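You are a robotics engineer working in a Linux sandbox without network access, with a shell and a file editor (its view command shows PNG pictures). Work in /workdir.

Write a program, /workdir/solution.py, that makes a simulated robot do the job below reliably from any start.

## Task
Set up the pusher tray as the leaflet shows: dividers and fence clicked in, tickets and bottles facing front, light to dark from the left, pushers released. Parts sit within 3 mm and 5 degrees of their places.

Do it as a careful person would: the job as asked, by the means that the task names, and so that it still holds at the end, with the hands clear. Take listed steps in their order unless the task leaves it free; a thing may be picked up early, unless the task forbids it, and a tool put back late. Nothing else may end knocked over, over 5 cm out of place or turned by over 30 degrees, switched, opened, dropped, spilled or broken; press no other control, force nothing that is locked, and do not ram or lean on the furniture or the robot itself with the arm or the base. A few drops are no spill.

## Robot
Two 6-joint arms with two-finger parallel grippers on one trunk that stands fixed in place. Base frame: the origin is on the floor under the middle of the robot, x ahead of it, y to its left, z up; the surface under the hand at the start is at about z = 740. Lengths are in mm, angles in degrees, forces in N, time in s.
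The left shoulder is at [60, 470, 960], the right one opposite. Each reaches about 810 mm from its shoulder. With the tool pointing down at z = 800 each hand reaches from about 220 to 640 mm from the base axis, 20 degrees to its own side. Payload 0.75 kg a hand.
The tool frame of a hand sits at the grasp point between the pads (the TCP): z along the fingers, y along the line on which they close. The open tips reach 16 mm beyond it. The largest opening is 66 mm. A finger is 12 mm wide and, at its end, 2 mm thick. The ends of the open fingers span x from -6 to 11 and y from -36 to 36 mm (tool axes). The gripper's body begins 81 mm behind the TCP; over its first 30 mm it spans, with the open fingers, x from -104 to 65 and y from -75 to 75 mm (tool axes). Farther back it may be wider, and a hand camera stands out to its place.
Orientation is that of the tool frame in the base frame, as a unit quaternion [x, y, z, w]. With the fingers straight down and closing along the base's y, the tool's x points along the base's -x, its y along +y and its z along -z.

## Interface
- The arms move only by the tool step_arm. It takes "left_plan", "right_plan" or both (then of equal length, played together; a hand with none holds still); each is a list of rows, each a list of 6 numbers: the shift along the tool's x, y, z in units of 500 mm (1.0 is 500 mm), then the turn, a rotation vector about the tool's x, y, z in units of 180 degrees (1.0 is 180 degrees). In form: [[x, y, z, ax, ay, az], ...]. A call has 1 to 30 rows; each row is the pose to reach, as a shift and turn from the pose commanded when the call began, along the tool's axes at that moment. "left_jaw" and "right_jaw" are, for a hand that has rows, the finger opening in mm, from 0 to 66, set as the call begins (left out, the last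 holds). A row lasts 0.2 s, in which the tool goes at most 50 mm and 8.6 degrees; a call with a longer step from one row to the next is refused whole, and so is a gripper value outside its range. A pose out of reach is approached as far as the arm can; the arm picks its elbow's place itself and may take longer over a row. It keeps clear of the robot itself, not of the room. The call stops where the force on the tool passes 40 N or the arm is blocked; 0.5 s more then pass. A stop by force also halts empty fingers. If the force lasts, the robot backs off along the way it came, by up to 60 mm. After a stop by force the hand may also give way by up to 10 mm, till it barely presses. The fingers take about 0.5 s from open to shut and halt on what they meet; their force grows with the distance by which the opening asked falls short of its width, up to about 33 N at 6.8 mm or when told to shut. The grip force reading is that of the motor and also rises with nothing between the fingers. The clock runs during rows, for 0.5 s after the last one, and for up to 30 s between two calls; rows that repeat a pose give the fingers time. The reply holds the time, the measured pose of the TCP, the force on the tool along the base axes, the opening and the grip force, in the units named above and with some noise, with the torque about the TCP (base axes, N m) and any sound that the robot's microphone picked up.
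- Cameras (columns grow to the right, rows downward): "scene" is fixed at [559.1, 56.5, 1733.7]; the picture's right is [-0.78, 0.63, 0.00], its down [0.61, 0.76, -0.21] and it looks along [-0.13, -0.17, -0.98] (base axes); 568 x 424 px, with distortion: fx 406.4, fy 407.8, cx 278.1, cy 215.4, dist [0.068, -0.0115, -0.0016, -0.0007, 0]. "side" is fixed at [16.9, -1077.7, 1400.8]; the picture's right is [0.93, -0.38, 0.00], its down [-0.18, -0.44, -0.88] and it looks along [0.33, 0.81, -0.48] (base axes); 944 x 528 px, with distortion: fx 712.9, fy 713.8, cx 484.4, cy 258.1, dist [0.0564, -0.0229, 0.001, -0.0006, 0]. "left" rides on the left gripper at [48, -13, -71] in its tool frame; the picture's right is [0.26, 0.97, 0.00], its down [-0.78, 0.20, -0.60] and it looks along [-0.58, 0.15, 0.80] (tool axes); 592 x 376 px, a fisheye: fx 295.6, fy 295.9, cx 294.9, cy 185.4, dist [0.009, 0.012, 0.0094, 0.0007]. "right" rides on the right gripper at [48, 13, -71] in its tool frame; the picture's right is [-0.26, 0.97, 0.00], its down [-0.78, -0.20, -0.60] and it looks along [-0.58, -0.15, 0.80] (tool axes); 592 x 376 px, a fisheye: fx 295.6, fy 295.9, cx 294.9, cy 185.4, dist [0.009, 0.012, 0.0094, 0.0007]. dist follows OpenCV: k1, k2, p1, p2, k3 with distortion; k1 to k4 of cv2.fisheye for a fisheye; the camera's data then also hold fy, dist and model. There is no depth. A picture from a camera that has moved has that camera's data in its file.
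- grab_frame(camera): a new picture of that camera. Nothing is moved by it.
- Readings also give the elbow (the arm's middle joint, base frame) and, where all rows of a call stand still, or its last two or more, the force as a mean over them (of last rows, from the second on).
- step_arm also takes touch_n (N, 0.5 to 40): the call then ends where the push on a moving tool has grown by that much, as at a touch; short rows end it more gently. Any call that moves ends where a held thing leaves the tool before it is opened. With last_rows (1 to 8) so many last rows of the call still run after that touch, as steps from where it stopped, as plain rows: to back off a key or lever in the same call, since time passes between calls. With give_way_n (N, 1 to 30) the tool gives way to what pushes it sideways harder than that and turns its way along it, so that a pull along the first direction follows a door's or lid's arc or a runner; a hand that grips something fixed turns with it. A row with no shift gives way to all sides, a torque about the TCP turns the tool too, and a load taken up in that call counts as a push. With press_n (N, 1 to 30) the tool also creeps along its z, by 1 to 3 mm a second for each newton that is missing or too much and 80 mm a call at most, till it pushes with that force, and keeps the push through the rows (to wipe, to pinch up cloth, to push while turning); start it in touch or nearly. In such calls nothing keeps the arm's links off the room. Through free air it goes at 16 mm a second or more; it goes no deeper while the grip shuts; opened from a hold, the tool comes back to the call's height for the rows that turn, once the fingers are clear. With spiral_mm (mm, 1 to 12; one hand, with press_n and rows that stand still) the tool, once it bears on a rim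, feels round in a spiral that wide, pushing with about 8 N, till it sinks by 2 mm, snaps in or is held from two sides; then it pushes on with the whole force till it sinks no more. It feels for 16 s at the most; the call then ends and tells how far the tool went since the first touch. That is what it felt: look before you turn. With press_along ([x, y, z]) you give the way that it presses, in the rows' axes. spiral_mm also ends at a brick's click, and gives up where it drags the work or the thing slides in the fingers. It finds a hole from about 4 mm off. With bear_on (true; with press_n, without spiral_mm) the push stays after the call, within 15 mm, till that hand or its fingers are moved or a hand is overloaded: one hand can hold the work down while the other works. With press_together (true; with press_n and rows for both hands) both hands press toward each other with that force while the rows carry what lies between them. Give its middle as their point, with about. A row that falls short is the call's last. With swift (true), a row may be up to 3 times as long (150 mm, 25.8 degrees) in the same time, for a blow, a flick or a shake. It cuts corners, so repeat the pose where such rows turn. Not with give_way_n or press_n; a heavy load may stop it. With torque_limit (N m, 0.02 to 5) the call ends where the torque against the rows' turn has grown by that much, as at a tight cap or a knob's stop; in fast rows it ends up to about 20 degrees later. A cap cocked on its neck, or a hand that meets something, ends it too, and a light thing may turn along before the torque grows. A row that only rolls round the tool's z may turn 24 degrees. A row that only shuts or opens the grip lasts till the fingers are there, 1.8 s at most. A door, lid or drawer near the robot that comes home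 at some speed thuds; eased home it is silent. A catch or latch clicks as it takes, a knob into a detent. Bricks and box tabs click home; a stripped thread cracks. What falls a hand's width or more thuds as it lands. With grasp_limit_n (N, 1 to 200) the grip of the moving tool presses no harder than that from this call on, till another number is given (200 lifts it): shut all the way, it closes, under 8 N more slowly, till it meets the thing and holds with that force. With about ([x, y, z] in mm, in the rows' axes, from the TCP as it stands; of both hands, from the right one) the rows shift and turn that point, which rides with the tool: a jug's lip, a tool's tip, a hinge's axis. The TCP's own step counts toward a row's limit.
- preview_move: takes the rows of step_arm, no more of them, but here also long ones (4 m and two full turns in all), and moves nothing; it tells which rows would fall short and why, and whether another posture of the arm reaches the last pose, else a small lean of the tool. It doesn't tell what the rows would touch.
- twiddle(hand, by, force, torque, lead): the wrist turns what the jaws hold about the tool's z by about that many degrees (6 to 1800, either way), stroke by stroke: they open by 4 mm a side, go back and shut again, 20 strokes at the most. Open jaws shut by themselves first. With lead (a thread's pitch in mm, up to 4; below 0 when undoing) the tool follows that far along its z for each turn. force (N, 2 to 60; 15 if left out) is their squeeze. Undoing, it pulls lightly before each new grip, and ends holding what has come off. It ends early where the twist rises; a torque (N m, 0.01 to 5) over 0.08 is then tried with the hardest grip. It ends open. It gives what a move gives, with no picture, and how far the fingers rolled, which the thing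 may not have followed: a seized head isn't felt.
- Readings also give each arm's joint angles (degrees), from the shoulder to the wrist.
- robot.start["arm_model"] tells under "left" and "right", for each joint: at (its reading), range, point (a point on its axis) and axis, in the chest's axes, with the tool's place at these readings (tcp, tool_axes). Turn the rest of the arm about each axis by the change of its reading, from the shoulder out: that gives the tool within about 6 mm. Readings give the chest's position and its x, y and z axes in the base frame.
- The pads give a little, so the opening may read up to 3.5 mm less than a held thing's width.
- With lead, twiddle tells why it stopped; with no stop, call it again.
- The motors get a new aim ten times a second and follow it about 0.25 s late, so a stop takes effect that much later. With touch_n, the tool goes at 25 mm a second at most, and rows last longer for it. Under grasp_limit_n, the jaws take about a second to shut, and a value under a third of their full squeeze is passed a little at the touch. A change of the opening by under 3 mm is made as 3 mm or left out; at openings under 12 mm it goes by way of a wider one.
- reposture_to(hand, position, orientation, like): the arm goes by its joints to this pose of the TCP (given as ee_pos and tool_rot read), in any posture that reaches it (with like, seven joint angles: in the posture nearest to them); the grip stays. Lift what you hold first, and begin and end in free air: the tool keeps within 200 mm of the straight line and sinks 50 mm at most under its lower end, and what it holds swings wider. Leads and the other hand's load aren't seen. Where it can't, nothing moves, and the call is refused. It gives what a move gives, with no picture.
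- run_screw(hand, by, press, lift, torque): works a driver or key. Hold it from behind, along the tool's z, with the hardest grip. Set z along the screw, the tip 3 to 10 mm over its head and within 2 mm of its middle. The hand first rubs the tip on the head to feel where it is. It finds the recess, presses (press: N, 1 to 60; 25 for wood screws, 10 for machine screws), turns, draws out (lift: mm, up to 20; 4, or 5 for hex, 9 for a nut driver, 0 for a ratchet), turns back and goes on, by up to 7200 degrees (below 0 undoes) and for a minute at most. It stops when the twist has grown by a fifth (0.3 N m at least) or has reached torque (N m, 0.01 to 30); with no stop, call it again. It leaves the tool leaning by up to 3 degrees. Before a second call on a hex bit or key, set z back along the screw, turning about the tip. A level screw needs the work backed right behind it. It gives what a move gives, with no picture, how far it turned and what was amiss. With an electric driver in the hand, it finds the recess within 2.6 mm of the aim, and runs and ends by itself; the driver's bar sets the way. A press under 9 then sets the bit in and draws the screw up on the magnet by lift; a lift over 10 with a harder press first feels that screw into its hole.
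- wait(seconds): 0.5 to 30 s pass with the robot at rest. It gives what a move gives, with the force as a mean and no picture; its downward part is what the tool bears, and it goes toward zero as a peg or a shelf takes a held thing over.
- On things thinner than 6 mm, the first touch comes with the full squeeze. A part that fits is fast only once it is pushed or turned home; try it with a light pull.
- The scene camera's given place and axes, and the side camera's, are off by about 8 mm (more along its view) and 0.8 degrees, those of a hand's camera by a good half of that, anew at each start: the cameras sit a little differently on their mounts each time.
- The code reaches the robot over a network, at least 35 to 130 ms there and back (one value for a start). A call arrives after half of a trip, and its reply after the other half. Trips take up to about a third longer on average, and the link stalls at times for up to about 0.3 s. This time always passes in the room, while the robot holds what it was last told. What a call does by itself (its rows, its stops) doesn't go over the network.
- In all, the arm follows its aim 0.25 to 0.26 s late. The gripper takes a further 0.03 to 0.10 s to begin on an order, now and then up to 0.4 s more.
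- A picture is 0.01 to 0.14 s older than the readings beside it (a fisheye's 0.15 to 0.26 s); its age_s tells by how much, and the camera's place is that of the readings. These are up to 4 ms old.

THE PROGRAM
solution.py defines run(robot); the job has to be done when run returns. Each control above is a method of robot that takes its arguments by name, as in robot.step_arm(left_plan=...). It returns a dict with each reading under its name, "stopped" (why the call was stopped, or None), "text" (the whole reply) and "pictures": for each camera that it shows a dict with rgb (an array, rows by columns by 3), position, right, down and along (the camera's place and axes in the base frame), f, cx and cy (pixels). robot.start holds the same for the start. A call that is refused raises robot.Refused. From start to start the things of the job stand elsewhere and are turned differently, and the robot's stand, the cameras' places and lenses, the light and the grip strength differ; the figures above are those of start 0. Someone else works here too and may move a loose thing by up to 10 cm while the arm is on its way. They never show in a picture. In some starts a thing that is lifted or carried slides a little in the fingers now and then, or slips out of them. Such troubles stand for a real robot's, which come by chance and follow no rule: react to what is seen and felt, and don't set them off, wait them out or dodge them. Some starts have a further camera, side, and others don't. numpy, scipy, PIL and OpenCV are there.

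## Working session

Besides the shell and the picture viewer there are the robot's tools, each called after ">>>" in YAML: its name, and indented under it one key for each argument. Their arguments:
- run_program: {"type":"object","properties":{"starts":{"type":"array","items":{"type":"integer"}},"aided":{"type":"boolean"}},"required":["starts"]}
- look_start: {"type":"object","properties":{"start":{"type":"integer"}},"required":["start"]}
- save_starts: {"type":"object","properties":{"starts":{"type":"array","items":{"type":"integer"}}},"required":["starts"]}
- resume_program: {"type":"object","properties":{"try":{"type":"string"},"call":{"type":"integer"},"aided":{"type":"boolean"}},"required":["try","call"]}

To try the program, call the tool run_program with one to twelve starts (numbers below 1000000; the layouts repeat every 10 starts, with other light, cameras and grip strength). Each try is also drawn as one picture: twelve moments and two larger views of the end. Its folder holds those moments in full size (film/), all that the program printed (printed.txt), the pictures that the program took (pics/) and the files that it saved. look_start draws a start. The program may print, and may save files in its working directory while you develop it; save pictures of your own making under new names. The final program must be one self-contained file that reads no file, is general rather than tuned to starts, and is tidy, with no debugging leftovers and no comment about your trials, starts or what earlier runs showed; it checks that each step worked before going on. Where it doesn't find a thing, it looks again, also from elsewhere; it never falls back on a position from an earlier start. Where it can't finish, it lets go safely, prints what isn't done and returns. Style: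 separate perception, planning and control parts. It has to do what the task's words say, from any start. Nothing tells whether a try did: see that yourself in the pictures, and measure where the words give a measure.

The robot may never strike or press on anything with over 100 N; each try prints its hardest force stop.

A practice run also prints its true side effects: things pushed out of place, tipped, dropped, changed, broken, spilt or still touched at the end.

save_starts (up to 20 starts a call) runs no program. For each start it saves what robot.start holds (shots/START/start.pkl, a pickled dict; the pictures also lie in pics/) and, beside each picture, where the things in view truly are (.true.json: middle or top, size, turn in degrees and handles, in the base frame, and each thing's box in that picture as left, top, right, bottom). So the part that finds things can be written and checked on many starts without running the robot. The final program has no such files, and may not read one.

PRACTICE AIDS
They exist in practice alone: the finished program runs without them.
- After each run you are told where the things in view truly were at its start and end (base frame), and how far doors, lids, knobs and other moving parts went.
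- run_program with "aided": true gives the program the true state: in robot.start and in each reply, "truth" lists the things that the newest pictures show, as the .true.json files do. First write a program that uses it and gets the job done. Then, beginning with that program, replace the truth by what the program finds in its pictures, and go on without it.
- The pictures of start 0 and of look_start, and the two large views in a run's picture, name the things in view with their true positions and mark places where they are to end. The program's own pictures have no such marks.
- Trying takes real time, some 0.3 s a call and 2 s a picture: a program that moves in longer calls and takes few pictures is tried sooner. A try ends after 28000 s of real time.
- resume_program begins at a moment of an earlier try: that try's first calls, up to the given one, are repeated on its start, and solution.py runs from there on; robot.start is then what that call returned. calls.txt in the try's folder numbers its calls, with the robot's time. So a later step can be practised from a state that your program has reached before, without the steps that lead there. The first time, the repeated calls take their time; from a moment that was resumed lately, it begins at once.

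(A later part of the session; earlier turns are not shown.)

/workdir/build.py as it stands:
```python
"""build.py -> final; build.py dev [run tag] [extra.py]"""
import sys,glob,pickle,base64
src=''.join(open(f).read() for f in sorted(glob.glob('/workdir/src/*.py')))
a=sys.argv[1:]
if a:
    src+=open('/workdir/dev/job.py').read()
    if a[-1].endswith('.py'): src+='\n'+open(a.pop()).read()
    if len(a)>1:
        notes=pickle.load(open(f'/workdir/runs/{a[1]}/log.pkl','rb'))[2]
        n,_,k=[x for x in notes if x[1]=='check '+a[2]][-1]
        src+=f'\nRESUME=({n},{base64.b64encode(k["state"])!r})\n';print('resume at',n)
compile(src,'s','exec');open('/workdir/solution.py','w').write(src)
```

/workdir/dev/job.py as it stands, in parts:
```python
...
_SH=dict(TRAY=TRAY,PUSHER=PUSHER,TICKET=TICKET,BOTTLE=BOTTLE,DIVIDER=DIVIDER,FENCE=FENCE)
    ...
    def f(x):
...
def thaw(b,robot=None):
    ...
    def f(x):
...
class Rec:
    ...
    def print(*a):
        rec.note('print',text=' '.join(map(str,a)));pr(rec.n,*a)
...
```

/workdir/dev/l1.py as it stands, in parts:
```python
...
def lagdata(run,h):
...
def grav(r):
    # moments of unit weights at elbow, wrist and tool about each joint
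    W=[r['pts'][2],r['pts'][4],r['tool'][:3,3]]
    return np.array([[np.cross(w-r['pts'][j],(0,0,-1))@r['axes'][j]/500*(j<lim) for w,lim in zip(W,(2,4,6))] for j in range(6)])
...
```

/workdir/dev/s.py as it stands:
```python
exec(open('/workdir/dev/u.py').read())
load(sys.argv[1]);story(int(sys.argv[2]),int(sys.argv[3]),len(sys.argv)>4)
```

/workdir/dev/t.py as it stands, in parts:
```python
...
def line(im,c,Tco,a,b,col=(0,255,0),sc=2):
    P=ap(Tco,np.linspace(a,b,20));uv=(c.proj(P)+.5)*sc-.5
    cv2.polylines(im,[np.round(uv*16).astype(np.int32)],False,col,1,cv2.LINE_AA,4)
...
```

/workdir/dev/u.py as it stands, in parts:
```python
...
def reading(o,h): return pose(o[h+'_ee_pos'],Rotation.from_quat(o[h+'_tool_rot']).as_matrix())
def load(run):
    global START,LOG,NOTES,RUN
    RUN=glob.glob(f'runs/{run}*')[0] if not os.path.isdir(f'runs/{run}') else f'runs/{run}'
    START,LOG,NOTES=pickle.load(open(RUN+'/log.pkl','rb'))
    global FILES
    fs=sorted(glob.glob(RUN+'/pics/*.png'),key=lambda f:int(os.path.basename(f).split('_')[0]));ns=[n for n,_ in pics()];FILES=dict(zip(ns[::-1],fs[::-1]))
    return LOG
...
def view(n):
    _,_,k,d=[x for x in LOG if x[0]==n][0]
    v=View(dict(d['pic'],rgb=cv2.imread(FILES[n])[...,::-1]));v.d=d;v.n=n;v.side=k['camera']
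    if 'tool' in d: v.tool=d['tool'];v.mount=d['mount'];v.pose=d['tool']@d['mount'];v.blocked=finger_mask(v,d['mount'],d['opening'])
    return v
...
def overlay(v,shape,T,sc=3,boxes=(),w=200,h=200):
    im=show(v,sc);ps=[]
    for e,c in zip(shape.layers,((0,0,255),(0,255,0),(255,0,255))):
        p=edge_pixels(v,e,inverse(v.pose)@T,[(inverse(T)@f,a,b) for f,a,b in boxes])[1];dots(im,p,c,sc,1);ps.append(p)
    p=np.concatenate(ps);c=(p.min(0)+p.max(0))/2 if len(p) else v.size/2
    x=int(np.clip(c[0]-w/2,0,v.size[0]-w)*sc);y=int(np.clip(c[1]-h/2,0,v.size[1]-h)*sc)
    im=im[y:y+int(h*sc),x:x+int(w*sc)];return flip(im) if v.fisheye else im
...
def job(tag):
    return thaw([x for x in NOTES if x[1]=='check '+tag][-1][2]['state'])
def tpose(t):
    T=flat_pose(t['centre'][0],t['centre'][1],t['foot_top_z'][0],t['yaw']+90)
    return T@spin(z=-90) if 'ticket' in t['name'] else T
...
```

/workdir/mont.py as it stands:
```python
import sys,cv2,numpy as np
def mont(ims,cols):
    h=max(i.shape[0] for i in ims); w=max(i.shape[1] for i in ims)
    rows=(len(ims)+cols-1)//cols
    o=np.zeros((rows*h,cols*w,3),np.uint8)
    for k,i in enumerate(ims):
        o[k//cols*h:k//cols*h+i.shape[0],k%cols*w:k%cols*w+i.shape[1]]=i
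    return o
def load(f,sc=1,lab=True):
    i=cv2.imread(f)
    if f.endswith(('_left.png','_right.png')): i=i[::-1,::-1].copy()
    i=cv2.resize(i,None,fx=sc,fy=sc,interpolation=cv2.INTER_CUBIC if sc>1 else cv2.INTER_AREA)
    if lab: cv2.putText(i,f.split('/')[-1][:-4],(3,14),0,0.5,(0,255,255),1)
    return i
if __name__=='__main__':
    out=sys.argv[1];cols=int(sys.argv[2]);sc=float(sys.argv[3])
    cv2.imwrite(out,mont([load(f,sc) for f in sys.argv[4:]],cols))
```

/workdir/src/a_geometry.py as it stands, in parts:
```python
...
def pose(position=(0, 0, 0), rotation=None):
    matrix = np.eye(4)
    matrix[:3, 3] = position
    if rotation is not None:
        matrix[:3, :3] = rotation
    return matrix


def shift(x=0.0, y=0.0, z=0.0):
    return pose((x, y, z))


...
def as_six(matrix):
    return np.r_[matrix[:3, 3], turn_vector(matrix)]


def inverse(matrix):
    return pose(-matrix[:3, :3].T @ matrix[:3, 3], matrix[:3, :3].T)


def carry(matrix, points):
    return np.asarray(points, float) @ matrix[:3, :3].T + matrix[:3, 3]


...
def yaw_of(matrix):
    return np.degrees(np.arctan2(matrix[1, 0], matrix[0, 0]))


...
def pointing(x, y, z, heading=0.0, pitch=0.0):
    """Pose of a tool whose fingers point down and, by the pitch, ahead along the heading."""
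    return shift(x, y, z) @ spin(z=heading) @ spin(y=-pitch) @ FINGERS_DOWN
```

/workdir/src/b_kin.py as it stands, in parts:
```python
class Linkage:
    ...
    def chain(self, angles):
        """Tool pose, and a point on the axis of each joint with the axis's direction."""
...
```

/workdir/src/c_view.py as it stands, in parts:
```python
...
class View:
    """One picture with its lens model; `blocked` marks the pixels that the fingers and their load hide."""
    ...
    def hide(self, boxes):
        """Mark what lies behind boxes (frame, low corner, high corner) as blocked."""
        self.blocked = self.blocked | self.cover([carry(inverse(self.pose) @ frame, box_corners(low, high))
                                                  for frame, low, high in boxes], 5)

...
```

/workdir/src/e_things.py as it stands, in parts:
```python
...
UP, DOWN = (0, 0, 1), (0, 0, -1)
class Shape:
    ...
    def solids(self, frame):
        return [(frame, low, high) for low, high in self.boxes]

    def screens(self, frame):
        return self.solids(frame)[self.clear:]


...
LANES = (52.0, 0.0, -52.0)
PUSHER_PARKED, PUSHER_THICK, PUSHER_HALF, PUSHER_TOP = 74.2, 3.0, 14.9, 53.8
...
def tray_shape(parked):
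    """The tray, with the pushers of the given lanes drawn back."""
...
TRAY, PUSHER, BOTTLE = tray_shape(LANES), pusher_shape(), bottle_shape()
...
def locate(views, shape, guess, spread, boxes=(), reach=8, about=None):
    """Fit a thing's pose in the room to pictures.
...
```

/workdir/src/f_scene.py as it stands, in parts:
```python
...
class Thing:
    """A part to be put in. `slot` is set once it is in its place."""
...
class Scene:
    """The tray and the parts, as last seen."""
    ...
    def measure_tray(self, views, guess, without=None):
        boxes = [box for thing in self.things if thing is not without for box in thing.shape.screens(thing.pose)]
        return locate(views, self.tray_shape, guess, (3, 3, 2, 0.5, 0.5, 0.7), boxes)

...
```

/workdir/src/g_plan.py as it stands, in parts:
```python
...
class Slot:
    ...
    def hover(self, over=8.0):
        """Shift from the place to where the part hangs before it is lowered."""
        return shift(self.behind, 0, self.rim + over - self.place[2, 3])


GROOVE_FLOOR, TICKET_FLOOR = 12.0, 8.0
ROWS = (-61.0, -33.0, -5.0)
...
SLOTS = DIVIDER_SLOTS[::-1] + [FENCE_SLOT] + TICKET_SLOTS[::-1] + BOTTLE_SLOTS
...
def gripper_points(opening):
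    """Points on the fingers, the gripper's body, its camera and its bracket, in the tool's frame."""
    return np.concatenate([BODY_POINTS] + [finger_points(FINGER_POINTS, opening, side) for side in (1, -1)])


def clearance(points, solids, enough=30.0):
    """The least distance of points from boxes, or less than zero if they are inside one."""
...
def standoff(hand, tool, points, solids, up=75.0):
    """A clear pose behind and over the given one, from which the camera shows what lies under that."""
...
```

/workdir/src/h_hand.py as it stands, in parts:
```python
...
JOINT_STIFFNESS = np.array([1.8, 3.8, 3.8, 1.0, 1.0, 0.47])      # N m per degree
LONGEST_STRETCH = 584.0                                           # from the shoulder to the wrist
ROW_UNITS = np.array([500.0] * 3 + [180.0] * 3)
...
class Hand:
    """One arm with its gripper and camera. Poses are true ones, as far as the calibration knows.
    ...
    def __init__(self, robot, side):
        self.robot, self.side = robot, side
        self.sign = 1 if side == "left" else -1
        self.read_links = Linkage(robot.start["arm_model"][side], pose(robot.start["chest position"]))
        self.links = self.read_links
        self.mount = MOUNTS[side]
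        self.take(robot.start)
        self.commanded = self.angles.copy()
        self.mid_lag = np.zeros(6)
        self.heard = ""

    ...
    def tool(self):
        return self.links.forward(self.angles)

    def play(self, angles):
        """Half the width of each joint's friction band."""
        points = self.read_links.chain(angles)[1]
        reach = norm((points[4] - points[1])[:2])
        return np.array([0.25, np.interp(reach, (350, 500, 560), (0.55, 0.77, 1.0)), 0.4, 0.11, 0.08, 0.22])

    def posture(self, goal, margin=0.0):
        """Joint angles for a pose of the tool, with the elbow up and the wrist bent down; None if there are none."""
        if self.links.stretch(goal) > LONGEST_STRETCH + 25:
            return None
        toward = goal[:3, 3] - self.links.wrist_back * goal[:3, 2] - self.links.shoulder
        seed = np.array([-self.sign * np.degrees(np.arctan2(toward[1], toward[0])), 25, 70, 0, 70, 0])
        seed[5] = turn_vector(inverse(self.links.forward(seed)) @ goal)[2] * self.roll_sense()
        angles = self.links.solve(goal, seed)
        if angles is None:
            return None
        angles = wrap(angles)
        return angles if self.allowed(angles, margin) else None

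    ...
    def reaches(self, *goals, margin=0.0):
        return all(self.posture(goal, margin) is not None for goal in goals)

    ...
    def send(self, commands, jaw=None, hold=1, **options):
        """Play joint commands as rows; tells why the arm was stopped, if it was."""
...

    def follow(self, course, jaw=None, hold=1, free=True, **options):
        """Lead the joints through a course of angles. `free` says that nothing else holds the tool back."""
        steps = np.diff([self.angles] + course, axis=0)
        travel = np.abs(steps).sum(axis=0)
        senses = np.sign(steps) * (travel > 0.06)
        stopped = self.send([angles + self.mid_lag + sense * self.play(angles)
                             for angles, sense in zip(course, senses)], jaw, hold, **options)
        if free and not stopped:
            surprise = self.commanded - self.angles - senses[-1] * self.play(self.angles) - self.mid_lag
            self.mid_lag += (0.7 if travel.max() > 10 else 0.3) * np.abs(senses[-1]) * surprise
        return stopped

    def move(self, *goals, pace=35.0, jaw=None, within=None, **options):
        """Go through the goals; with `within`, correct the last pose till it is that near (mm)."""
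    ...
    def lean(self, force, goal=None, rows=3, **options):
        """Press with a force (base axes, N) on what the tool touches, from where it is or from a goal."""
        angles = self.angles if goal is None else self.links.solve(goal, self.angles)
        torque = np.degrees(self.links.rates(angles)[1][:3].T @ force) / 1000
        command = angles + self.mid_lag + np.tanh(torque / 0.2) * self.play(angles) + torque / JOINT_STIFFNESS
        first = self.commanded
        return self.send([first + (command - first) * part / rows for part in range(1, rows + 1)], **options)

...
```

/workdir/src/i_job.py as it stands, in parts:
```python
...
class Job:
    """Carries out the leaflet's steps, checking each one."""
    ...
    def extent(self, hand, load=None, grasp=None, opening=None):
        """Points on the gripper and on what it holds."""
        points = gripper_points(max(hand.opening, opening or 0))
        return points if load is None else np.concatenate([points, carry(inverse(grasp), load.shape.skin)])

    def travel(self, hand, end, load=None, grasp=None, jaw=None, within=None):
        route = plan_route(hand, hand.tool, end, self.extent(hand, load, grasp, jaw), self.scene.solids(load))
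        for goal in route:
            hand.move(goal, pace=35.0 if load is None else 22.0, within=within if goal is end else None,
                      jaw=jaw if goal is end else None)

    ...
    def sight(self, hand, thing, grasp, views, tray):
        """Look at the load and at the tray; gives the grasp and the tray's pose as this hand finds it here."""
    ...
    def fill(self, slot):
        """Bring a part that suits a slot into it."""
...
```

View /workdir/start0/pics/000_scene.png

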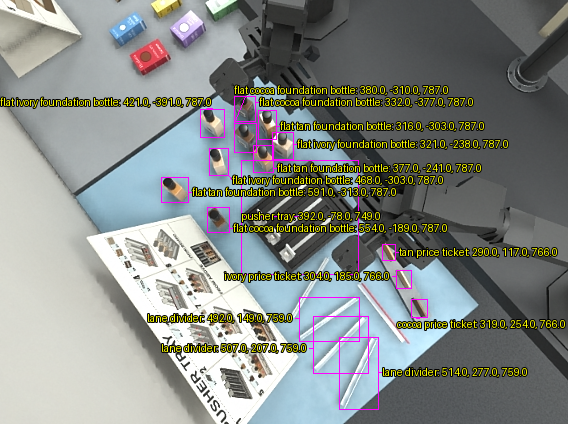

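View /workdir/runs/010_start34/film.png

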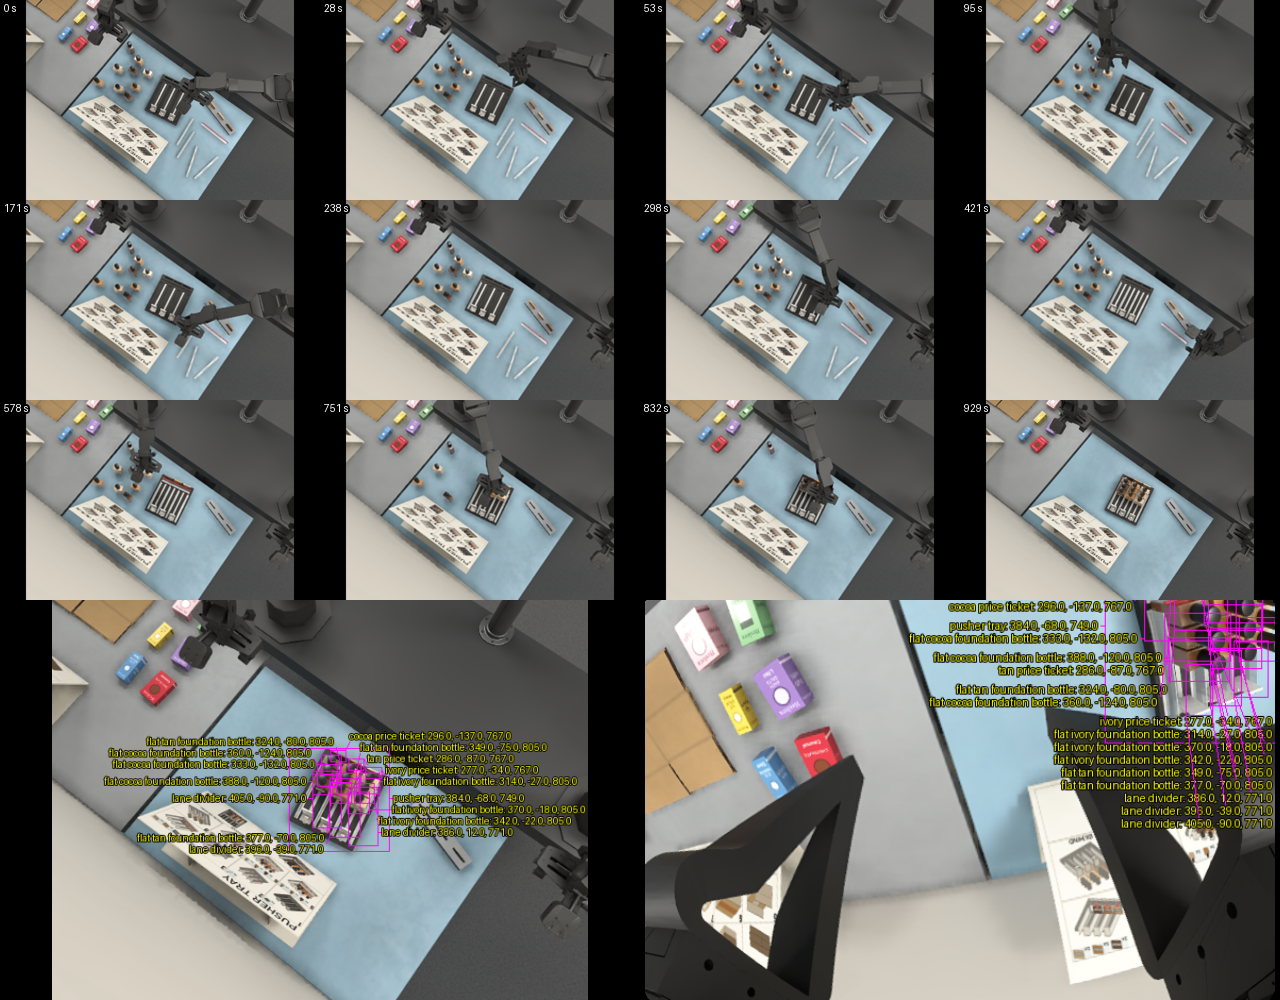

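```bash
cd /workdir && ls v | head -50; ls runs/010_start34/film; python3 dev/s.py 010_start31 400 700 | tail -30
```

```text
a.png
b.png
c.png
o1
o2
00_0s.png
01_28s.png
02_53s.png
03_95s.png
04_171s.png
05_238s.png
06_298s.png
07_421s.png
08_578s.png
09_751s.png
10_832s.png
11_929s.png
402    bottle pick 0.88/222 | d 0.1 0.5 -0.4 0.2 0.2 0.2 | err 1.1 -0.4 -0.5 0.1 0.1 0.5
411    bottle measure_grasp 0.94/82 | d -0.6 -0.2 0.4 -0.0 0.4 -0.1 | err -0.1 -0.8 -0.5 -0.1 0.1 0.0
411    tray measure_tray 0.97/135 | d -0.3 -0.2 -0.2 0.2 0.0 0.0 | err -0.3 -0.2 -0.2 0.2 0.0 0.0
413    bottle measure_grasp 0.95/82 | d -0.0 0.0 0.0 0.0 0.0 -0.0 | err 0.1 0.3 0.1 0.3 0.1 -0.2
413    tray measure_tray 0.83/266 | d 0.2 0.1 -0.3 0.1 -0.1 0.0 | err -0.2 -0.1 -0.5 0.2 -0.1 0.1
428    tray measure_tray 0.76/347 | d -0.7 -1.0 0.3 -0.1 0.0 -0.1 | err -0.9 -1.1 -0.2 0.2 -0.1 0.0
428    bottle put 0.66/103 | d 0.2 -0.2 0.9 0.1 -0.4 -0.3 | err 0.4 -1.2 0.6 0.2 -0.5 -0.3
428 PICK right cocoa bottle -> cocoa bottle 1 p-0 h-0 380.6 -300.5 740.0
430    bottle pick 0.84/94 | d 0.9 0.3 -0.2 0.1 0.2 1.0 | err 1.2 -0.5 -0.2 0.1 0.2 0.6
434    bottle pick 0.65/196 | d 0.4 0.1 -0.6 0.1 0.1 0.5 | err 1.6 -0.4 -0.8 0.2 0.2 1.1
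442    bottle measure_grasp 0.94/84 | d -0.1 -0.4 0.7 -0.1 0.2 -0.1 | err 0.5 -0.9 -0.2 -0.2 0.2 0.9
442    tray measure_tray 0.86/155 | d 0.1 -0.6 -0.2 0.1 0.0 -0.1 | err 0.1 -0.6 -0.2 0.1 0.0 -0.1
444    bottle measure_grasp 0.92/83 | d 0.0 0.1 0.0 0.1 0.0 -0.2 | err 1.0 0.0 0.3 0.3 0.0 0.7
444    tray measure_tray 0.90/299 | d 0.0 0.3 -0.7 0.1 0.1 0.1 | err 0.1 -0.3 -1.0 0.2 0.1 0.0
455    tray measure_tray 0.81/285 | d -0.5 -0.6 0.7 -0.1 -0.2 0.0 | err -0.4 -0.9 -0.2 0.1 -0.1 0.1
455    bottle put 0.56/103 | d 0.7 0.4 -0.2 0.3 -0.2 -0.5 | err 0.4 -0.5 -0.6 0.4 -0.2 0.6
455 PICK right ivory bottle -> ivory bottle 2 p-0 h-0 463.4 -308.8 740.0
457    bottle pick 1.00/84 | d 1.6 1.8 -0.2 0.3 0.1 3.5 | err 0.8 -0.2 -0.2 0.3 0.1 -0.2
461    bottle pick 0.95/189 | d -0.0 -0.2 -0.1 -0.1 0.1 0.6 | err 0.7 -0.4 -0.3 0.2 0.1 0.4
469    bottle measure_grasp 0.94/83 | d 0.1 -0.4 0.1 -0.1 0.3 0.0 | err 0.4 -1.3 -1.1 -0.3 0.4 0.4
469    tray measure_tray 0.99/133 | d 0.2 0.6 -0.6 0.1 -0.1 -0.1 | err 0.2 0.6 -0.6 0.1 -0.1 -0.1
475    bottle measure_grasp 0.89/83 | d -0.1 0.0 -0.2 0.0 0.1 -0.1 | err 0.5 0.3 -0.7 -0.2 0.1 -0.3
475    tray measure_tray 0.49/274 | d -0.4 0.0 0.2 0.1 -0.1 -0.0 | err -0.2 0.7 -0.4 0.1 -0.2 -0.1
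```

```bash
cd /workdir && cat > dev/f1.py <<'E'
exec(open('/workdir/dev/u.py').read())
load('010_start31');J=job('end');S=J.scene
fits=[(n,k) for n,t,k in NOTES if t=='fit' and k['shape']=='tray' and n in(469,475)]
b=[(n,k) for n,t,k in NOTES if t=='fit' and k['shape']=='bottle' and n in(469,475)]
held=[t for t in S.things if t.shape is BOTTLE and t.slot is None and t.pose[2,3]>760][0]
ims=[]
for (n,k),(_,kb) in zip(fits,b):
    v=view(n);v.hide(BOTTLE.screens(kb['pose']))
    boxes=[box for t in S.things if t is not held for box in t.shape.screens(t.pose)]
    im=overlay(v,TRAY,fits[-1][1]['pose'],1.6,boxes,592,376);ims.append(im)
cv2.imwrite('v/a.png',np.vstack(ims))
E
python3 dev/f1.py
```

```text
(no output)
```

View /workdir/v/a.png

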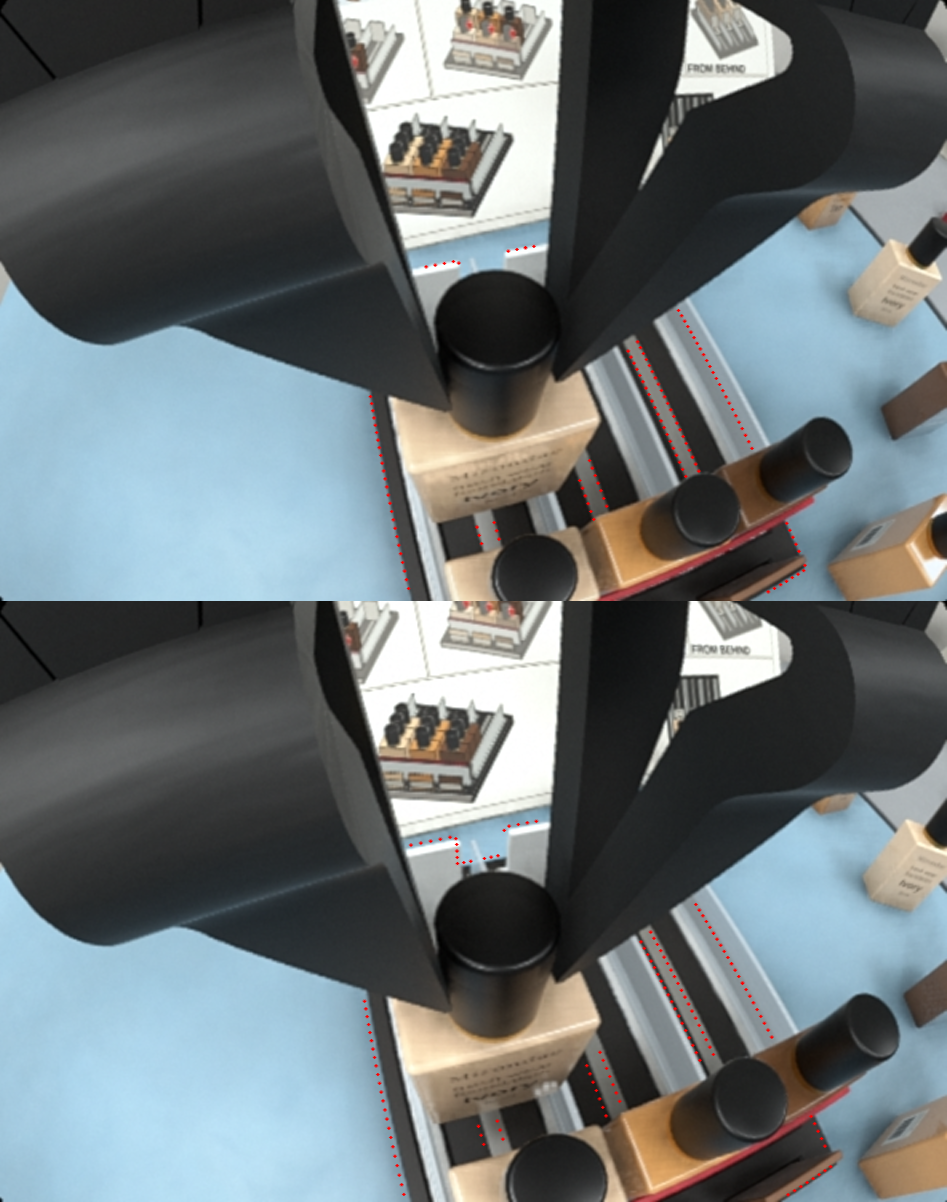

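```bash
cd /workdir && python3 dev/s.py 010_start31 469 476 m; cat > dev/f2.py <<'E'
exec(open('/workdir/dev/u.py').read())
load('010_start31');J=job('end');S=J.scene
for n,name,k,d in LOG:
    if 467<=n<=475: print(n,name,d.get('time_s'),d.get('right_ee_pos'),d.get('right_joint angles'),d.get('pic',{}).get('age_s'))
held=[t for t in S.things if t.shape is BOTTLE and t.slot is None and t.pose[2,3]>760][0]
b=[(n,k) for n,t,k in NOTES if t=='fit' and k['shape']=='bottle' and n in(469,475)]
for n,kb in b:
    v=view(n);v.hide(BOTTLE.screens(kb['pose']));f=S.measure_tray([v],S.tray,held);print(n,f.share,f.x)
E
python3 dev/f2.py
```

```text
469    bottle measure_grasp 0.94/83 | d 0.1 -0.4 0.1 -0.1 0.3 0.0 | err 0.4 -1.3 -1.1 -0.3 0.4 0.4
469    tray measure_tray 0.99/133 | d 0.2 0.6 -0.6 0.1 -0.1 -0.1 | err 0.2 0.6 -0.6 0.1 -0.1 -0.1
470 ['w', 'follow'] 381.1 -42.5 889.2  F 2.2 2.7 2.4 w 20.7  
471 ['w', 'follow'] 380.5 -42.4 892.4  F 10.8 13.3 -1.7 w 20.7  
472 ['w', 'follow'] 380.0 -42.8 887.5  F -9.2 -13.2 -1.6 w 20.7  
473 ['w', 'follow'] 381.1 -42.2 892.2  F 8.4 10.9 -2.3 w 20.7  
474 ['w', 'follow'] 378.5 -42.9 888.7 miss -1.3 -1.2 -2.0 F -4.4 -6.6 -0.4 w 20.7  
475    bottle measure_grasp 0.89/83 | d -0.1 0.0 -0.2 0.0 0.1 -0.1 | err 0.5 0.3 -0.7 -0.2 0.1 -0.3
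475    tray measure_tray 0.49/274 | d -0.4 0.0 0.2 0.1 -0.1 -0.0 | err -0.2 0.7 -0.4 0.1 -0.2 -0.1
467 step_arm 680.7 [467.4, -303.5, 885.7] [22.7, 22.1, 0.0, 93.5, -1.1, 63.9, 16.1] None
468 step_arm 684.1 [375.9, -37.0, 907.2] [54.4, 39.6, 0.0, 59.3, -1.5, 80.3, 57.0] None
469 grab_frame None None None 0.254
470 step_arm 685.4 [380.2, -37.1, 888.3] [54.2, 40.8, 0.0, 60.9, -1.8, 77.3, 57.4] None
471 step_arm 686.3 [379.5, -37.0, 891.4] [54.2, 40.2, 0.0, 61.2, -1.7, 77.1, 57.5] None
472 step_arm 687.3 [379.2, -37.2, 886.5] [54.2, 40.8, 0.0, 61.2, -1.6, 77.2, 57.4] None
473 step_arm 688.3 [380.2, -36.7, 891.2] [54.2, 40.3, 0.0, 61.1, -1.8, 77.1, 57.6] None
474 step_arm 689.3 [377.7, -37.4, 887.6] [54.4, 40.3, 0.0, 61.8, -1.8, 76.8, 57.6] None
475 grab_frame None None None 0.233
469 0.9924812030075187 [ 0.21  0.62 -0.63  0.05 -0.13 -0.1 ]
475 0.9722222222222222 [-1.78 -1.22 -0.46 -0.13 -0.02  0.07]
```

```bash
cd /workdir && cat > dev/f3.py <<'E'
exec(open('/workdir/dev/u.py').read())
for run in('010_start31','010_start34'):
  load(run);J=job('end');S=J.scene;H={h.side:h for h in J.hands}
  ref={};out=[]
  for i,(n,name,k,d) in enumerate(LOG):
    if name=='grab_frame' and k['camera'] in H and 'sight' in d['stack']:
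        s=k['camera'];p=LOG[i-1][3];R=reading(p,s);st=View(dict(d['pic'],rgb=np.zeros((4,4,3)))).stated
        m=inverse(R)@st;ref.setdefault(s,[]).append(m[:3,3])
        v=view(n);fb=[x[2] for x in NOTES if x[0]==n and x[1]=='fit'];sh=[x for x in _SH.values() if x.name==fb[0]['shape']][0]
        v.hide(sh.screens(fb[0]['pose']))
        chk=[x for x in NOTES if x[1].startswith('check') and x[0]<n][-1];S2=thaw(chk[2]['state']).scene
        boxes=[b for t in S2.things if t.slot is not None for b in t.shape.screens(t.pose)]
        f=locate([v],TRAY,S.tray,(3,3,2,.5,.5,.7),boxes)
        prev=[x[3] for x in LOG[:i-1] if x[1]=='step_arm' and s+'_plan' in x[2]][-1]
        mv=(np.array(p[s+'_ee_pos'])-prev[s+'_ee_pos']);dq=(np.array(p[s+'_joint angles'])-prev[s+'_joint angles'])[[0,1,3,4,5,6]]
        at=carry(inverse(f.pose),v.tool[:3,3])-carry(inverse(S.tray),v.tool[:3,3])
        print(n,s[0],sh.name[:3],'%.2f'%f.share,'tool true-read',(S.tray[:3,:3]@at).round(1),'moved after',(R[:3,:3]@(m[:3,3]-ref[s][0])).round(1),'last move',mv.round(1),dq.round(1),len(LOG[i-1][2][s+'_plan']),d['pic']['age_s'])
  break
E
python3 dev/f3.py
```

```text
91 l div 0.90 tool true-read [-1.5 -0.3 -0. ] moved after [0. 0. 0.] last move [  2.1   0.8 -12.1] [-0.1  1.3  0.3 -1.1 -1.2  1.3] 2 0.171
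96 l div 0.81 tool true-read [-1.7 -0.6  0.2] moved after [-0.2  0.1  0.2] last move [  0.1  -0.3 -11.5] [ 0.   1.1  0.2 -0.4 -1.2  0.6] 3 0.162
121 r div 0.90 tool true-read [-1.1  0.1 -0.1] moved after [0. 0. 0.] last move [  0.2  -1.7 -32.9] [-0.2  3.9  1.6 -1.7 -4.9  2.2] 3 0.241
126 r div 0.79 tool true-read [-1.1 -0.   0.2] moved after [ 0.3 -0.1 -0.2] last move [-0.3  0.2 -9. ] [ 0.   1.   0.3 -0.5 -1.5  0.4] 3 0.261
152 l div 0.85 tool true-read [-1.3 -0.3  0.2] moved after [ 0.1 -0.1  0.2] last move [-0.3  0.1 -8.4] [ 0.   1.  -0.1  0.  -0.5  0.4] 2 0.179
158 l div 0.79 tool true-read [-2.1 -0.3 -0.4] moved after [ 0.1 -0.1 -0.2] last move [0.6 1.6 0.1] [ 0.   0.   0.1 -0.4  0.3  0.5] 2 0.166
183 r div 0.88 tool true-read [-0.6 -0.1  0.5] moved after [ 0.1 -0.3  0.2] last move [ -1.2  -2.5 -39.3] [ 0.   3.6  2.9 -2.1 -6.4  3.1] 3 0.257
188 r div 0.81 tool true-read [-0.5 -0.   1.1] moved after [ 0.1 -0.1  0.2] last move [ -0.5  -0.2 -10.6] [ 0.   1.2  0.2 -0.4 -1.3  0.3] 4 0.241
213 l div 0.82 tool true-read [-1.9 -0.2  0.4] moved after [ 0.4 -0.3  0. ] last move [  1.8  -1.4 -14.3] [-0.3  1.9 -0.7 -0.1 -0.8  1.4] 2 0.175
218 l div 0.72 tool true-read [-0.9 -0.3 -0. ] moved after [-0.2 -0.1  0.4] last move [  1.4   0.2 -10. ] [ 0.   1.4 -0.6 -0.8 -0.4  0.9] 3 0.177
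241 l div 0.82 tool true-read [-1.2 -0.5  0.1] moved after [ 0.1 -0.3 -0.1] last move [ 1.6  0.6 -6.1] [-0.2  0.5  0.4 -0.6 -0.8  0.9] 2 0.168
247 l div 0.64 tool true-read [-1.2 -0.5  0. ] moved after [ 0.  -0.2  0.1] last move [ 0.3 -0.4  3.2] [ 0.  -0.3  0.   0.   0.1  0.2] 2 0.179
269 l fen 0.75 tool true-read [0.7 0.3 0.1] moved after [-0.4 -0.4 -0.1] last move [ -31.7 -109.7    2.8] [ 14.4   7.4 -14.8 -10.9  -3.8  35.6] 7 0.165
273 l fen 0.72 tool true-read [0.5 0.3 0.1] moved after [-0.5 -0.7  0.3] last move [ -0.4   0.7 -10.4] [ 0.   0.8  0.5  0.5 -1.1 -0.7] 4 0.176
300 l tic 0.71 tool true-read [ 0.2  0.6 -0.6] moved after [-0.4 -0.7  0. ] last move [ 1.3 -3.   2.1] [ 0.   0.1 -0.1  0.6 -0.8 -0.5] 2 0.18
305 l tic 0.74 tool true-read [ 0.5  0.7 -0.3] moved after [-0.7 -0.5 -0.2] last move [-0.5  0.4 -3.8] [ 0.   0.2  0.3  0.1 -0.3  0. ] 2 0.18
330 r tic 0.64 tool true-read [0.6 0.4 0.8] moved after [ 0.2 -0.9  0.1] last move [  25.5 -203.3   33.2] [-15.7 -31.1  47.7   4.4 -15.9 -17.8] 11 0.234
334 r tic 0.79 tool true-read [0.7 0.2 0.5] moved after [ 0.2 -0.9 -0. ] last move [-0.6 -1.1 -8.7] [ 0.   0.8  0.5  0.2 -1.4 -0.3] 3 0.257
355 l tic 0.78 tool true-read [-1.   1.   1.3] moved after [-0.3 -0.6  0.1] last move [  26.1 -117.7   23.8] [  4.9  16.1 -34.2  -1.2  18.4   4.5] 7 0.178
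360 l tic 0.83 tool true-read [ 0.6 -0.1  0.2] moved after [-0.3 -0.8  0.2] last move [ -0.2   0.6 -12. ] [ 0.   1.2  0.1  0.  -0.8  0. ] 4 0.171
384 r bot 0.89 tool true-read [0.3 0.1 0.4] moved after [0.  0.  0.4] last move [2. 3. 5.] [ 0.  -0.2 -0.7 -0.1 -0.1  0.7] 2 0.23
386 r bot 0.87 tool true-read [ 0.3 -0.1  0.7] moved after [ 0.1 -0.4  0.3] last move [ -3.   -0.4 -24.3] [ 0.3  0.8  3.3 -0.1 -4.   0.4] 4 0.244
411 r bot 0.97 tool true-read [0.3 0.7 0.2] moved after [ 0.1 -0.  -0. ] last move [ 1.3  0.9 -9.7] [ 0.   0.6  1.1 -0.2 -2.   0.6] 2 0.23
413 r bot 0.73 tool true-read [-0.   0.1  0.8] moved after [-0.3 -0.2  0.4] last move [  0.   -0.5 -22.6] [-0.1  1.1  2.6  0.1 -4.1  0.1] 4 0.243
442 r bot 0.86 tool true-read [-0.1  0.8  0.3] moved after [0.1 0.2 0.2] last move [ -0.2   0.4 -11.4] [ 0.   0.5  1.5  0.1 -2.3  0.2] 2 0.259
444 r bot 0.98 tool true-read [-0.3  0.4  1.1] moved after [ 0.3 -0.4  0.1] last move [ -1.1   0.1 -24.6] [ 0.   1.5  2.7  0.1 -4.7  0. ] 4 0.246
469 r bot 0.99 tool true-read [ 0.1 -0.5  0.6] moved after [0.1 0.1 0.7] last move [-91.5 266.5  21.5] [ 31.7  17.5 -34.2  -0.4  16.4  40.9] 14 0.254
475 r bot 0.97 tool true-read [1.9 0.9 0.6] moved after [-0.2 -0.1 -0.2] last move [-2.5 -0.7 -3.6] [ 0.2  0.   0.7  0.  -0.3  0. ] 2 0.233
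```

```bash
cd /workdir && cat > dev/l3.py <<'E'
__name__='x';exec(open('/workdir/dev/l1.py').read())
ALL=[];
for run in('010_start30','010_start31','010_start34'):
    for h in('left','right'):
        R=lagdata(run,h)
        for a,b in zip(R,R[1:]):b['pdq']=a['dq']
        ALL+=[r for r in R[1:] if r['st'][2]=='follow' and r['z']>803]
Wt=np.array([[0,0,0],[-.8,-.9,-.05],[0,-.79,-.22],[0,0,-1.44],[0,0,-.9],[0,0,0]])
im=np.full((800,1200,3),255,np.uint8)
for j in range(6):
    ox,oy=(j%3)*400,(j//3)*400;sc=130
    for v in np.arange(-.5,2.6,.5):
        cv2.line(im,(ox+70+int(v*sc),oy+5),(ox+70+int(v*sc),oy+395),(220,220,220) if v else (0,0,0));cv2.line(im,(ox+5,oy+330-int(v*sc)),(ox+395,oy+330-int(v*sc)),(220,220,220) if v else (0,0,0))
    cv2.line(im,(ox+70,oy+330),(ox+395,oy+5),(0,160,0))
    for r in ALL:
        g=grav(r);mid=(g*Wt).sum(1);pl=[.28,.11+.69*abs(g[1,1]),.41,.05,.09,.25][j]
        x=r['qc'][j]-(r['q'][j]-r['dq'][j])-mid[j];s=np.sign(x);x=abs(x)-pl;y=r['dq'][j]*s
        if -.5<x<2.4 and r['rows']<7: cv2.circle(im,(ox+70+int(x*sc),oy+330-int(y*sc)),2,(255,0,0) if r['rows']>2 else (0,0,255),-1)
cv2.imwrite('v/a.png',im)
E
python3 dev/l3.py
```

```text
(no output)
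```

View /workdir/v/a.png

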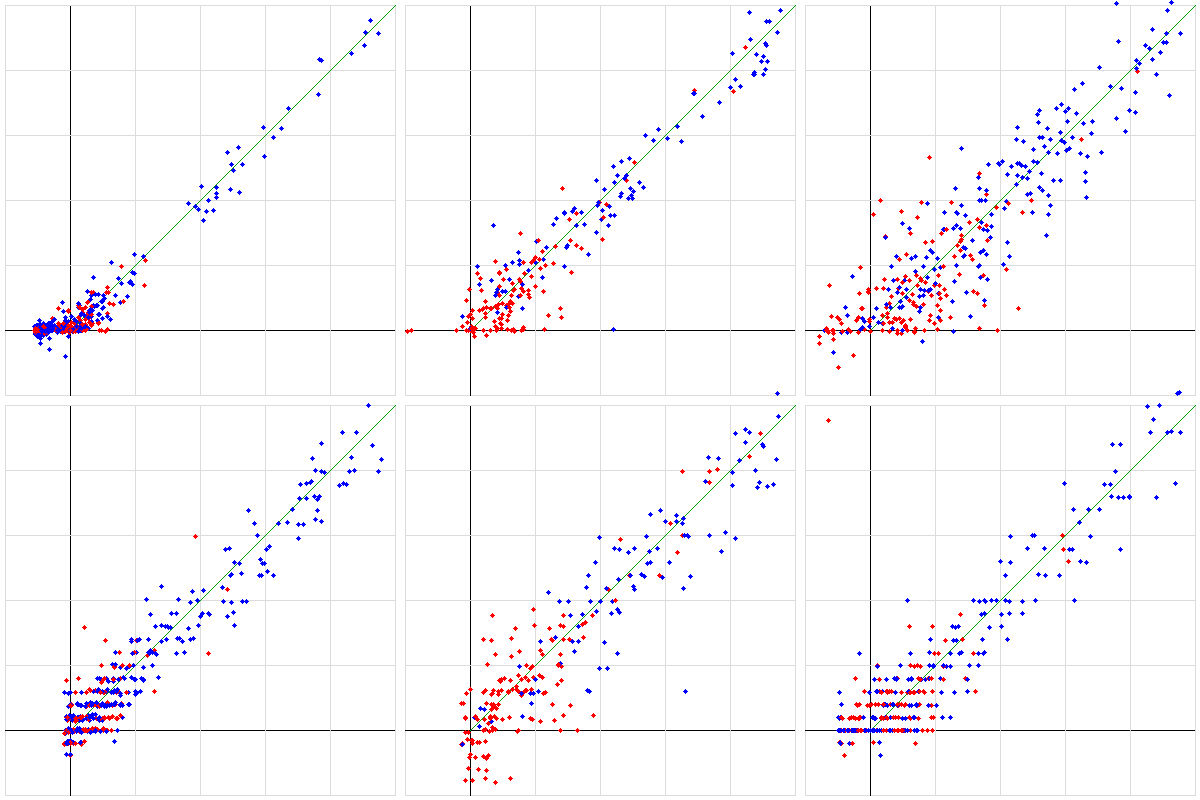

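```bash
cd /workdir && python3 - <<'E'
import re
p='src/h_hand.py';s=open(p).read()
s=s.replace('''LONGEST_STRETCH = 584.0 ''','''# Degrees by which each joint gives under the weights at the elbow, the wrist and the tool, at 500 mm from its axis.
JOINT_SAG = np.array([[0, 0, 0], [0.8, 0.9, 0.05], [0, 0.79, 0.22], [0, 0, 1.44], [0, 0, 0.9], [0, 0, 0]])
LONGEST_STRETCH = 584.0 ''')
s=s.replace("self.mid_lag = np.zeros(6)","self.bias = np.zeros(6)")
a=s.index("    def play(self");b=s.index("    def posture(")
s=s[:a]+'''    def lead(self, angles, senses):
        """The command that brings the joints to these angles, as they turn in the given senses."""
        tool, points, axes = self.read_links.chain(angles)
        weights = np.array([points[2], points[4], tool[:3, 3]])
        moments = np.einsum("jwk,jk->jw", np.cross(weights - points[:, None], DOWN), axes) / 500
        play = np.array([0.27, 0.11 + 0.69 * abs(moments[1, 1]), 0.41, 0.05, 0.09, 0.25])
        return angles + self.bias - (JOINT_SAG * moments).sum(axis=1) + senses * play

'''+s[b:]
a=s.index("        stopped = self.send([angles + self.mid_lag");b=s.index("        return stopped\n\n    def move")
s=s[:a]+'''        stopped = self.send([self.lead(angles, sense) for angles, sense in zip(course, senses)], jaw, hold, **options)
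        if free and not stopped:
            self.bias += 0.06 * np.abs(senses[-1]) * (self.commanded - self.lead(self.angles, senses[-1]))
'''+s[b:]
s=s.replace("def follow(self, course, jaw=None, hold=1,","def follow(self, course, jaw=None, hold=2,")
s=s.replace("command = angles + self.mid_lag + np.tanh(torque / 0.2) * self.play(angles) + torque / JOINT_STIFFNESS","command = self.lead(angles, np.tanh(torque / 0.2)) + torque / JOINT_STIFFNESS")
open(p,'w').write(s)
p='src/g_plan.py';s=open(p).read();s=s.replace("TICKET_FLOOR = 12.0, 8.0","TICKET_FLOOR = 12.0, 6.0");open(p,'w').write(s)
E
cat > dev/x1.py <<'E'
def experiment(rb):
    J=Job(rb)
    for h in J.hands: h.bias=np.zeros(6)
    def put(self,transfer,grasp,for_good):
        hand, thing, slot, place = transfer.hand, transfer.thing, transfer.slot, transfer.place
        tray, views = self.scene.tray, []
        post = standoff(hand, tray @ slot.hover() @ place @ grasp, self.extent(hand, thing, grasp), self.scene.solids(thing), 30.0)
        self.travel(hand, post, thing, grasp)
        grasp, tray = self.sight(hand, thing, grasp, views, tray)
        self.travel(hand, tray @ slot.hover(18) @ place @ grasp, thing, grasp)
        hand.move(tray @ slot.hover() @ place @ grasp, pace=5.0)
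        grasp, tray = self.sight(hand, thing, grasp, views, tray)
        rel=lambda: as_six(inverse(tray@slot.place)@hand.tool@inverse(grasp)@inverse(place)@slot.place)
        for du,dv in [(0,0),(0,0),(1.5,0),(-1.5,0),(3,0),(-3,0),(4.5,0),(-4.5,0),(0,1.5),(0,-1.5),(0,2.5),(0,-2.5),(0,3.5),(0,-3.5)]:
            T=tray@shift(du,dv)
            hand.move(T @ slot.hover(9) @ place @ grasp, pace=5.0)
            hand.move(T @ slot.hover(4) @ place @ grasp, pace=3.0);a=rel()
            hand.move(T@shift(z=1.0) @ place@grasp, pace=2.5, free=False);b=rel()
            hand.lean(np.array([0,0,-3.]),hold=2);c=rel()
            print(du,dv,'hover',a[:3].round(1),'land',b.round(1),'lean',c[:3].round(1),hand.heard)
            hand.move(shift(z=12)@hand.tool,pace=4.)
        raise SystemExit
    Job.put=put
    try: J.fill(SLOTS[0])
    except SystemExit: pass
E
python3 build.py dev 010_start34 "divider 4" dev/x1.py
```

```text
resume at 74
```

>>> resume_program:
  try: "010_start34"
  call: 74
  aided: true

```text
start 34: the program ran to its end; ended at 261 s after 86 calls; force stops 0; side effects: pt divider3 is still touched; picture: runs/011_start34/film.png
truly, at the start (base frame, mm): pusher tray middle [384.0, -68.0, 749.0], turned -79.0 degrees; ivory price ticket middle [301.0, 195.0, 766.0], turned -107.0 degrees; flat ivory foundation bottle middle [347.0, -238.0, 787.0], turned -78.0 degrees; flat ivory foundation bottle middle [422.0, -378.0, 787.0], turned -70.0 degrees; flat ivory foundation bottle middle [503.0, -308.0, 787.0], turned -68.0 degrees; tan price ticket middle [280.0, 129.0, 766.0], turned -107.0 degrees; flat tan foundation bottle middle [321.0, -319.0, 787.0], turned -89.0 degrees; flat tan foundation bottle middle [446.0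, -242.0, 787.0], turned -71.0 degrees; flat tan foundation bottle middle [541.0, -413.0, 787.0], turned -75.0 degrees; cocoa price ticket middle [321.0, 262.0, 766.0], turned -107.0 degrees; flat cocoa foundation bottle middle [289.0, -403.0, 787.0], turned -110.0 degrees; flat cocoa foundation bottle middle [383.0, -307.0, 787.0], turned -81.0 degrees; flat cocoa foundation bottle middle [508.0, -244.0, 787.0], turned -93.0 degrees; lane divider middle [552.0, 285.0, 759.0], turned -101.0 degrees; lane divider middle [569.0, 211.0, 759.0], turned -73.0 degrees; lane divider middle [522.0, 138.0, 759.0], turned -87.0 degrees
truly, at the end (base frame, mm): pusher tray middle [384.0, -67.0, 749.0], turned -79.0 degrees; ivory price ticket middle [301.0, 195.0, 766.0], turned -107.0 degrees; flat ivory foundation bottle middle [347.0, -238.0, 787.0], turned -78.0 degrees; flat ivory foundation bottle middle [422.0, -378.0, 787.0], turned -70.0 degrees; flat ivory foundation bottle middle [503.0, -308.0, 787.0], turned -68.0 degrees; tan price ticket middle [280.0, 129.0, 766.0], turned -107.0 degrees; flat tan foundation bottle middle [321.0, -319.0, 787.0], turned -89.0 degrees; flat tan foundation bottle middle [446.0, -242.0, 787.0], turned -71.0 degrees; flat tan foundation bottle middle [541.0, -413.0, 787.0], turned -75.0 degrees; cocoa price ticket middle [321.0, 262.0, 766.0], turned -107.0 degrees; flat cocoa foundation bottle middle [289.0, -403.0, 787.0], turned -110.0 degrees; flat cocoa foundation bottle middle [383.0, -307.0, 787.0], turned -81.0 degrees; flat cocoa foundation bottle middle [508.0, -244.0, 787.0], turned -93.0 degrees; lane divider middle [552.0, 285.0, 759.0], turned -101.0 degrees; lane divider middle [569.0, 211.0, 759.0], turned -73.0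 degrees; lane divider middle [522.0, 138.0, 759.0], turned -87.0 degrees
94 0 0 hover [-0.   0.6  9.3] land [-0.4  0.1  0.8 -0.1  0.1  0. ] lean [-0.3  0.1  0.2] 
99 0 0 hover [-0.7  1.4  9.4] land [-0.1  0.   1.1  0.2  0.1 -0.1] lean [ 0.1 -0.6  0.1] 
104 1.5 0 hover [0.2 1.8 7.8] land [ 1.  -0.7  3.  -0.  -0.1  0.1] lean [-0.3 -0.1  0.2] 
109 -1.5 0 hover [-2.5  0.8  9.4] land [-0.4  0.4  0.5 -0.1 -0.   0. ] lean [-0.2  0.1  0.3] 
114 3 0 hover [2.7 1.4 9.6] land [ 3.6 -1.3  4.9 -0.4 -0.1  0.1] lean [ 3.6 -1.7  3.6] 
119 -3 0 hover [-3.9  2.6  6.3] land [-1.  -0.2  3.5 -0.1 -0.2  0. ] lean [-0.5  0.4  0.4] 
124 4.5 0 hover [ 4.6 -0.3 10.4] land [ 4.8 -1.3  4.2 -0.4 -0.2 -0. ] lean [ 4.2 -0.6  2.1] 
129 -4.5 0 hover [-3.8 -1.3 11.4] land [-1.2  0.2  2.2 -0.2 -0.3  0.1] lean [-1.   0.1  1.4] 
134 0 1.5 hover [0.4 1.6 9.9] land [-1.  -0.   1.2 -0.2 -0.1 -0.3] lean [-0.6  0.1  0.7] 
139 0 -1.5 hover [-0.4  0.2  7.5] land [-0.4 -0.1  0.7  0.4  0.2 -0.1] lean [-0.3 -0.4  0.1] 
144 0 2.5 hover [0.2 2.1 9.5] land [ 0.7  0.5  3.5 -0.6 -0.2  0.1] lean [0.6 0.5 3.2] 
149 0 -2.5 hover [ 0.5 -1.1 10.5] land [ 0.9 -2.3  3.7  0.   0.   0.2] lean [-0.6  0.3  0.4] 
154 0 3.5 hover [0.2 3.4 9.4] land [ 0.4  2.7  4.8 -0.3  0.  -0. ] lean [0.5 2.7 4.8] 
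159 0 -3.5 hover [ 0.6 -2.9 10.5] land [ 0.6 -2.8  4.2  0.  -0.1  0.3] lean [-0.5 -0.1  0.1] 
calls 160 cpu 3
```

```bash
cd /workdir && cat > dev/p1.py <<'E'
exec(open('/workdir/dev/u.py').read())
class R: pass
for s in range(10):
    r=R();r.start=pickle.load(open(f'shots/{s}/start.pkl','rb'));H=[Hand(r,x) for x in('left','right')]
    t=[t for t in (lambda j:j if isinstance(j,list) else j['things'])(json.load(open(glob.glob(f'shots/{s}/pics/*scene.true.json')[0]))) if 'tray' in t['name']][0]
    tray=tpose(t);S=Scene(tray)
    for sl in SLOTS: th=Thing(sl.shape,tray@sl.place);th.slot=sl;S.things.append(th)
    out=[]
    for lane in LANES:
        S.tray_shape=tray_shape([l for l in LANES if l!=lane]);sol=S.solids();res=[]
        for h in H:
            for pitch in range(-10,61,5):
                T=tray@pointing(PUSHER_PARKED+3,lane,75.8,0,pitch)
                if h.reaches(T,shift(z=20)@T):
                    c=clearance(carry(T,gripper_points(40)),sol)
                    u=[u for u in range(10,78,2) if clearance(carry(tray@pointing(u+3,lane,75.8,0,pitch),gripper_points(36)),sol)>2]
                    res.append((pitch,h.side[0],round(c),u[0] if u else None));break
        out.append(min(res) if res else None)
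    print(s,tray[:2,3],round(yaw_of(tray)),out)
E
python3 dev/p1.py
```

```text
0 [392. -78.] 1 [(15, 'r', 8, 40), (0, 'r', 9, 24), (-10, 'r', 9, 18)]
1 [400. -94.] -1 [(10, 'r', 8, 30), (-5, 'r', 9, 20), (-10, 'r', 9, 18)]
2 [441. -39.] 1 [(30, 'l', -3, None), (25, 'r', -4, 66), (10, 'r', 8, 30)]
3 [394. -65.] -10 [(20, 'r', 4, 44), (-5, 'r', 9, 20), (-10, 'r', 9, 18)]
4 [384. -68.] 11 [(15, 'r', 8, 40), (0, 'r', 9, 24), (-10, 'r', 9, 18)]
5 [406. -64.] 8 [(20, 'r', 4, 44), (10, 'r', 8, 30), (-5, 'r', 9, 20)]
6 [372. -61.] -9 [(15, 'r', 8, 40), (-10, 'r', 9, 18), (-10, 'r', 9, 18)]
7 [469. -83.] -8 [(40, 'r', -4, None), (15, 'r', 8, 40), (0, 'r', 9, 24)]
8 [447. -39.] -5 [(35, 'l', -4, None), (25, 'r', -4, 66), (5, 'r', 9, 26)]
9 [397. -43.] 1 [(20, 'l', 4, 44), (10, 'r', 8, 30), (-5, 'r', 9, 20)]
```

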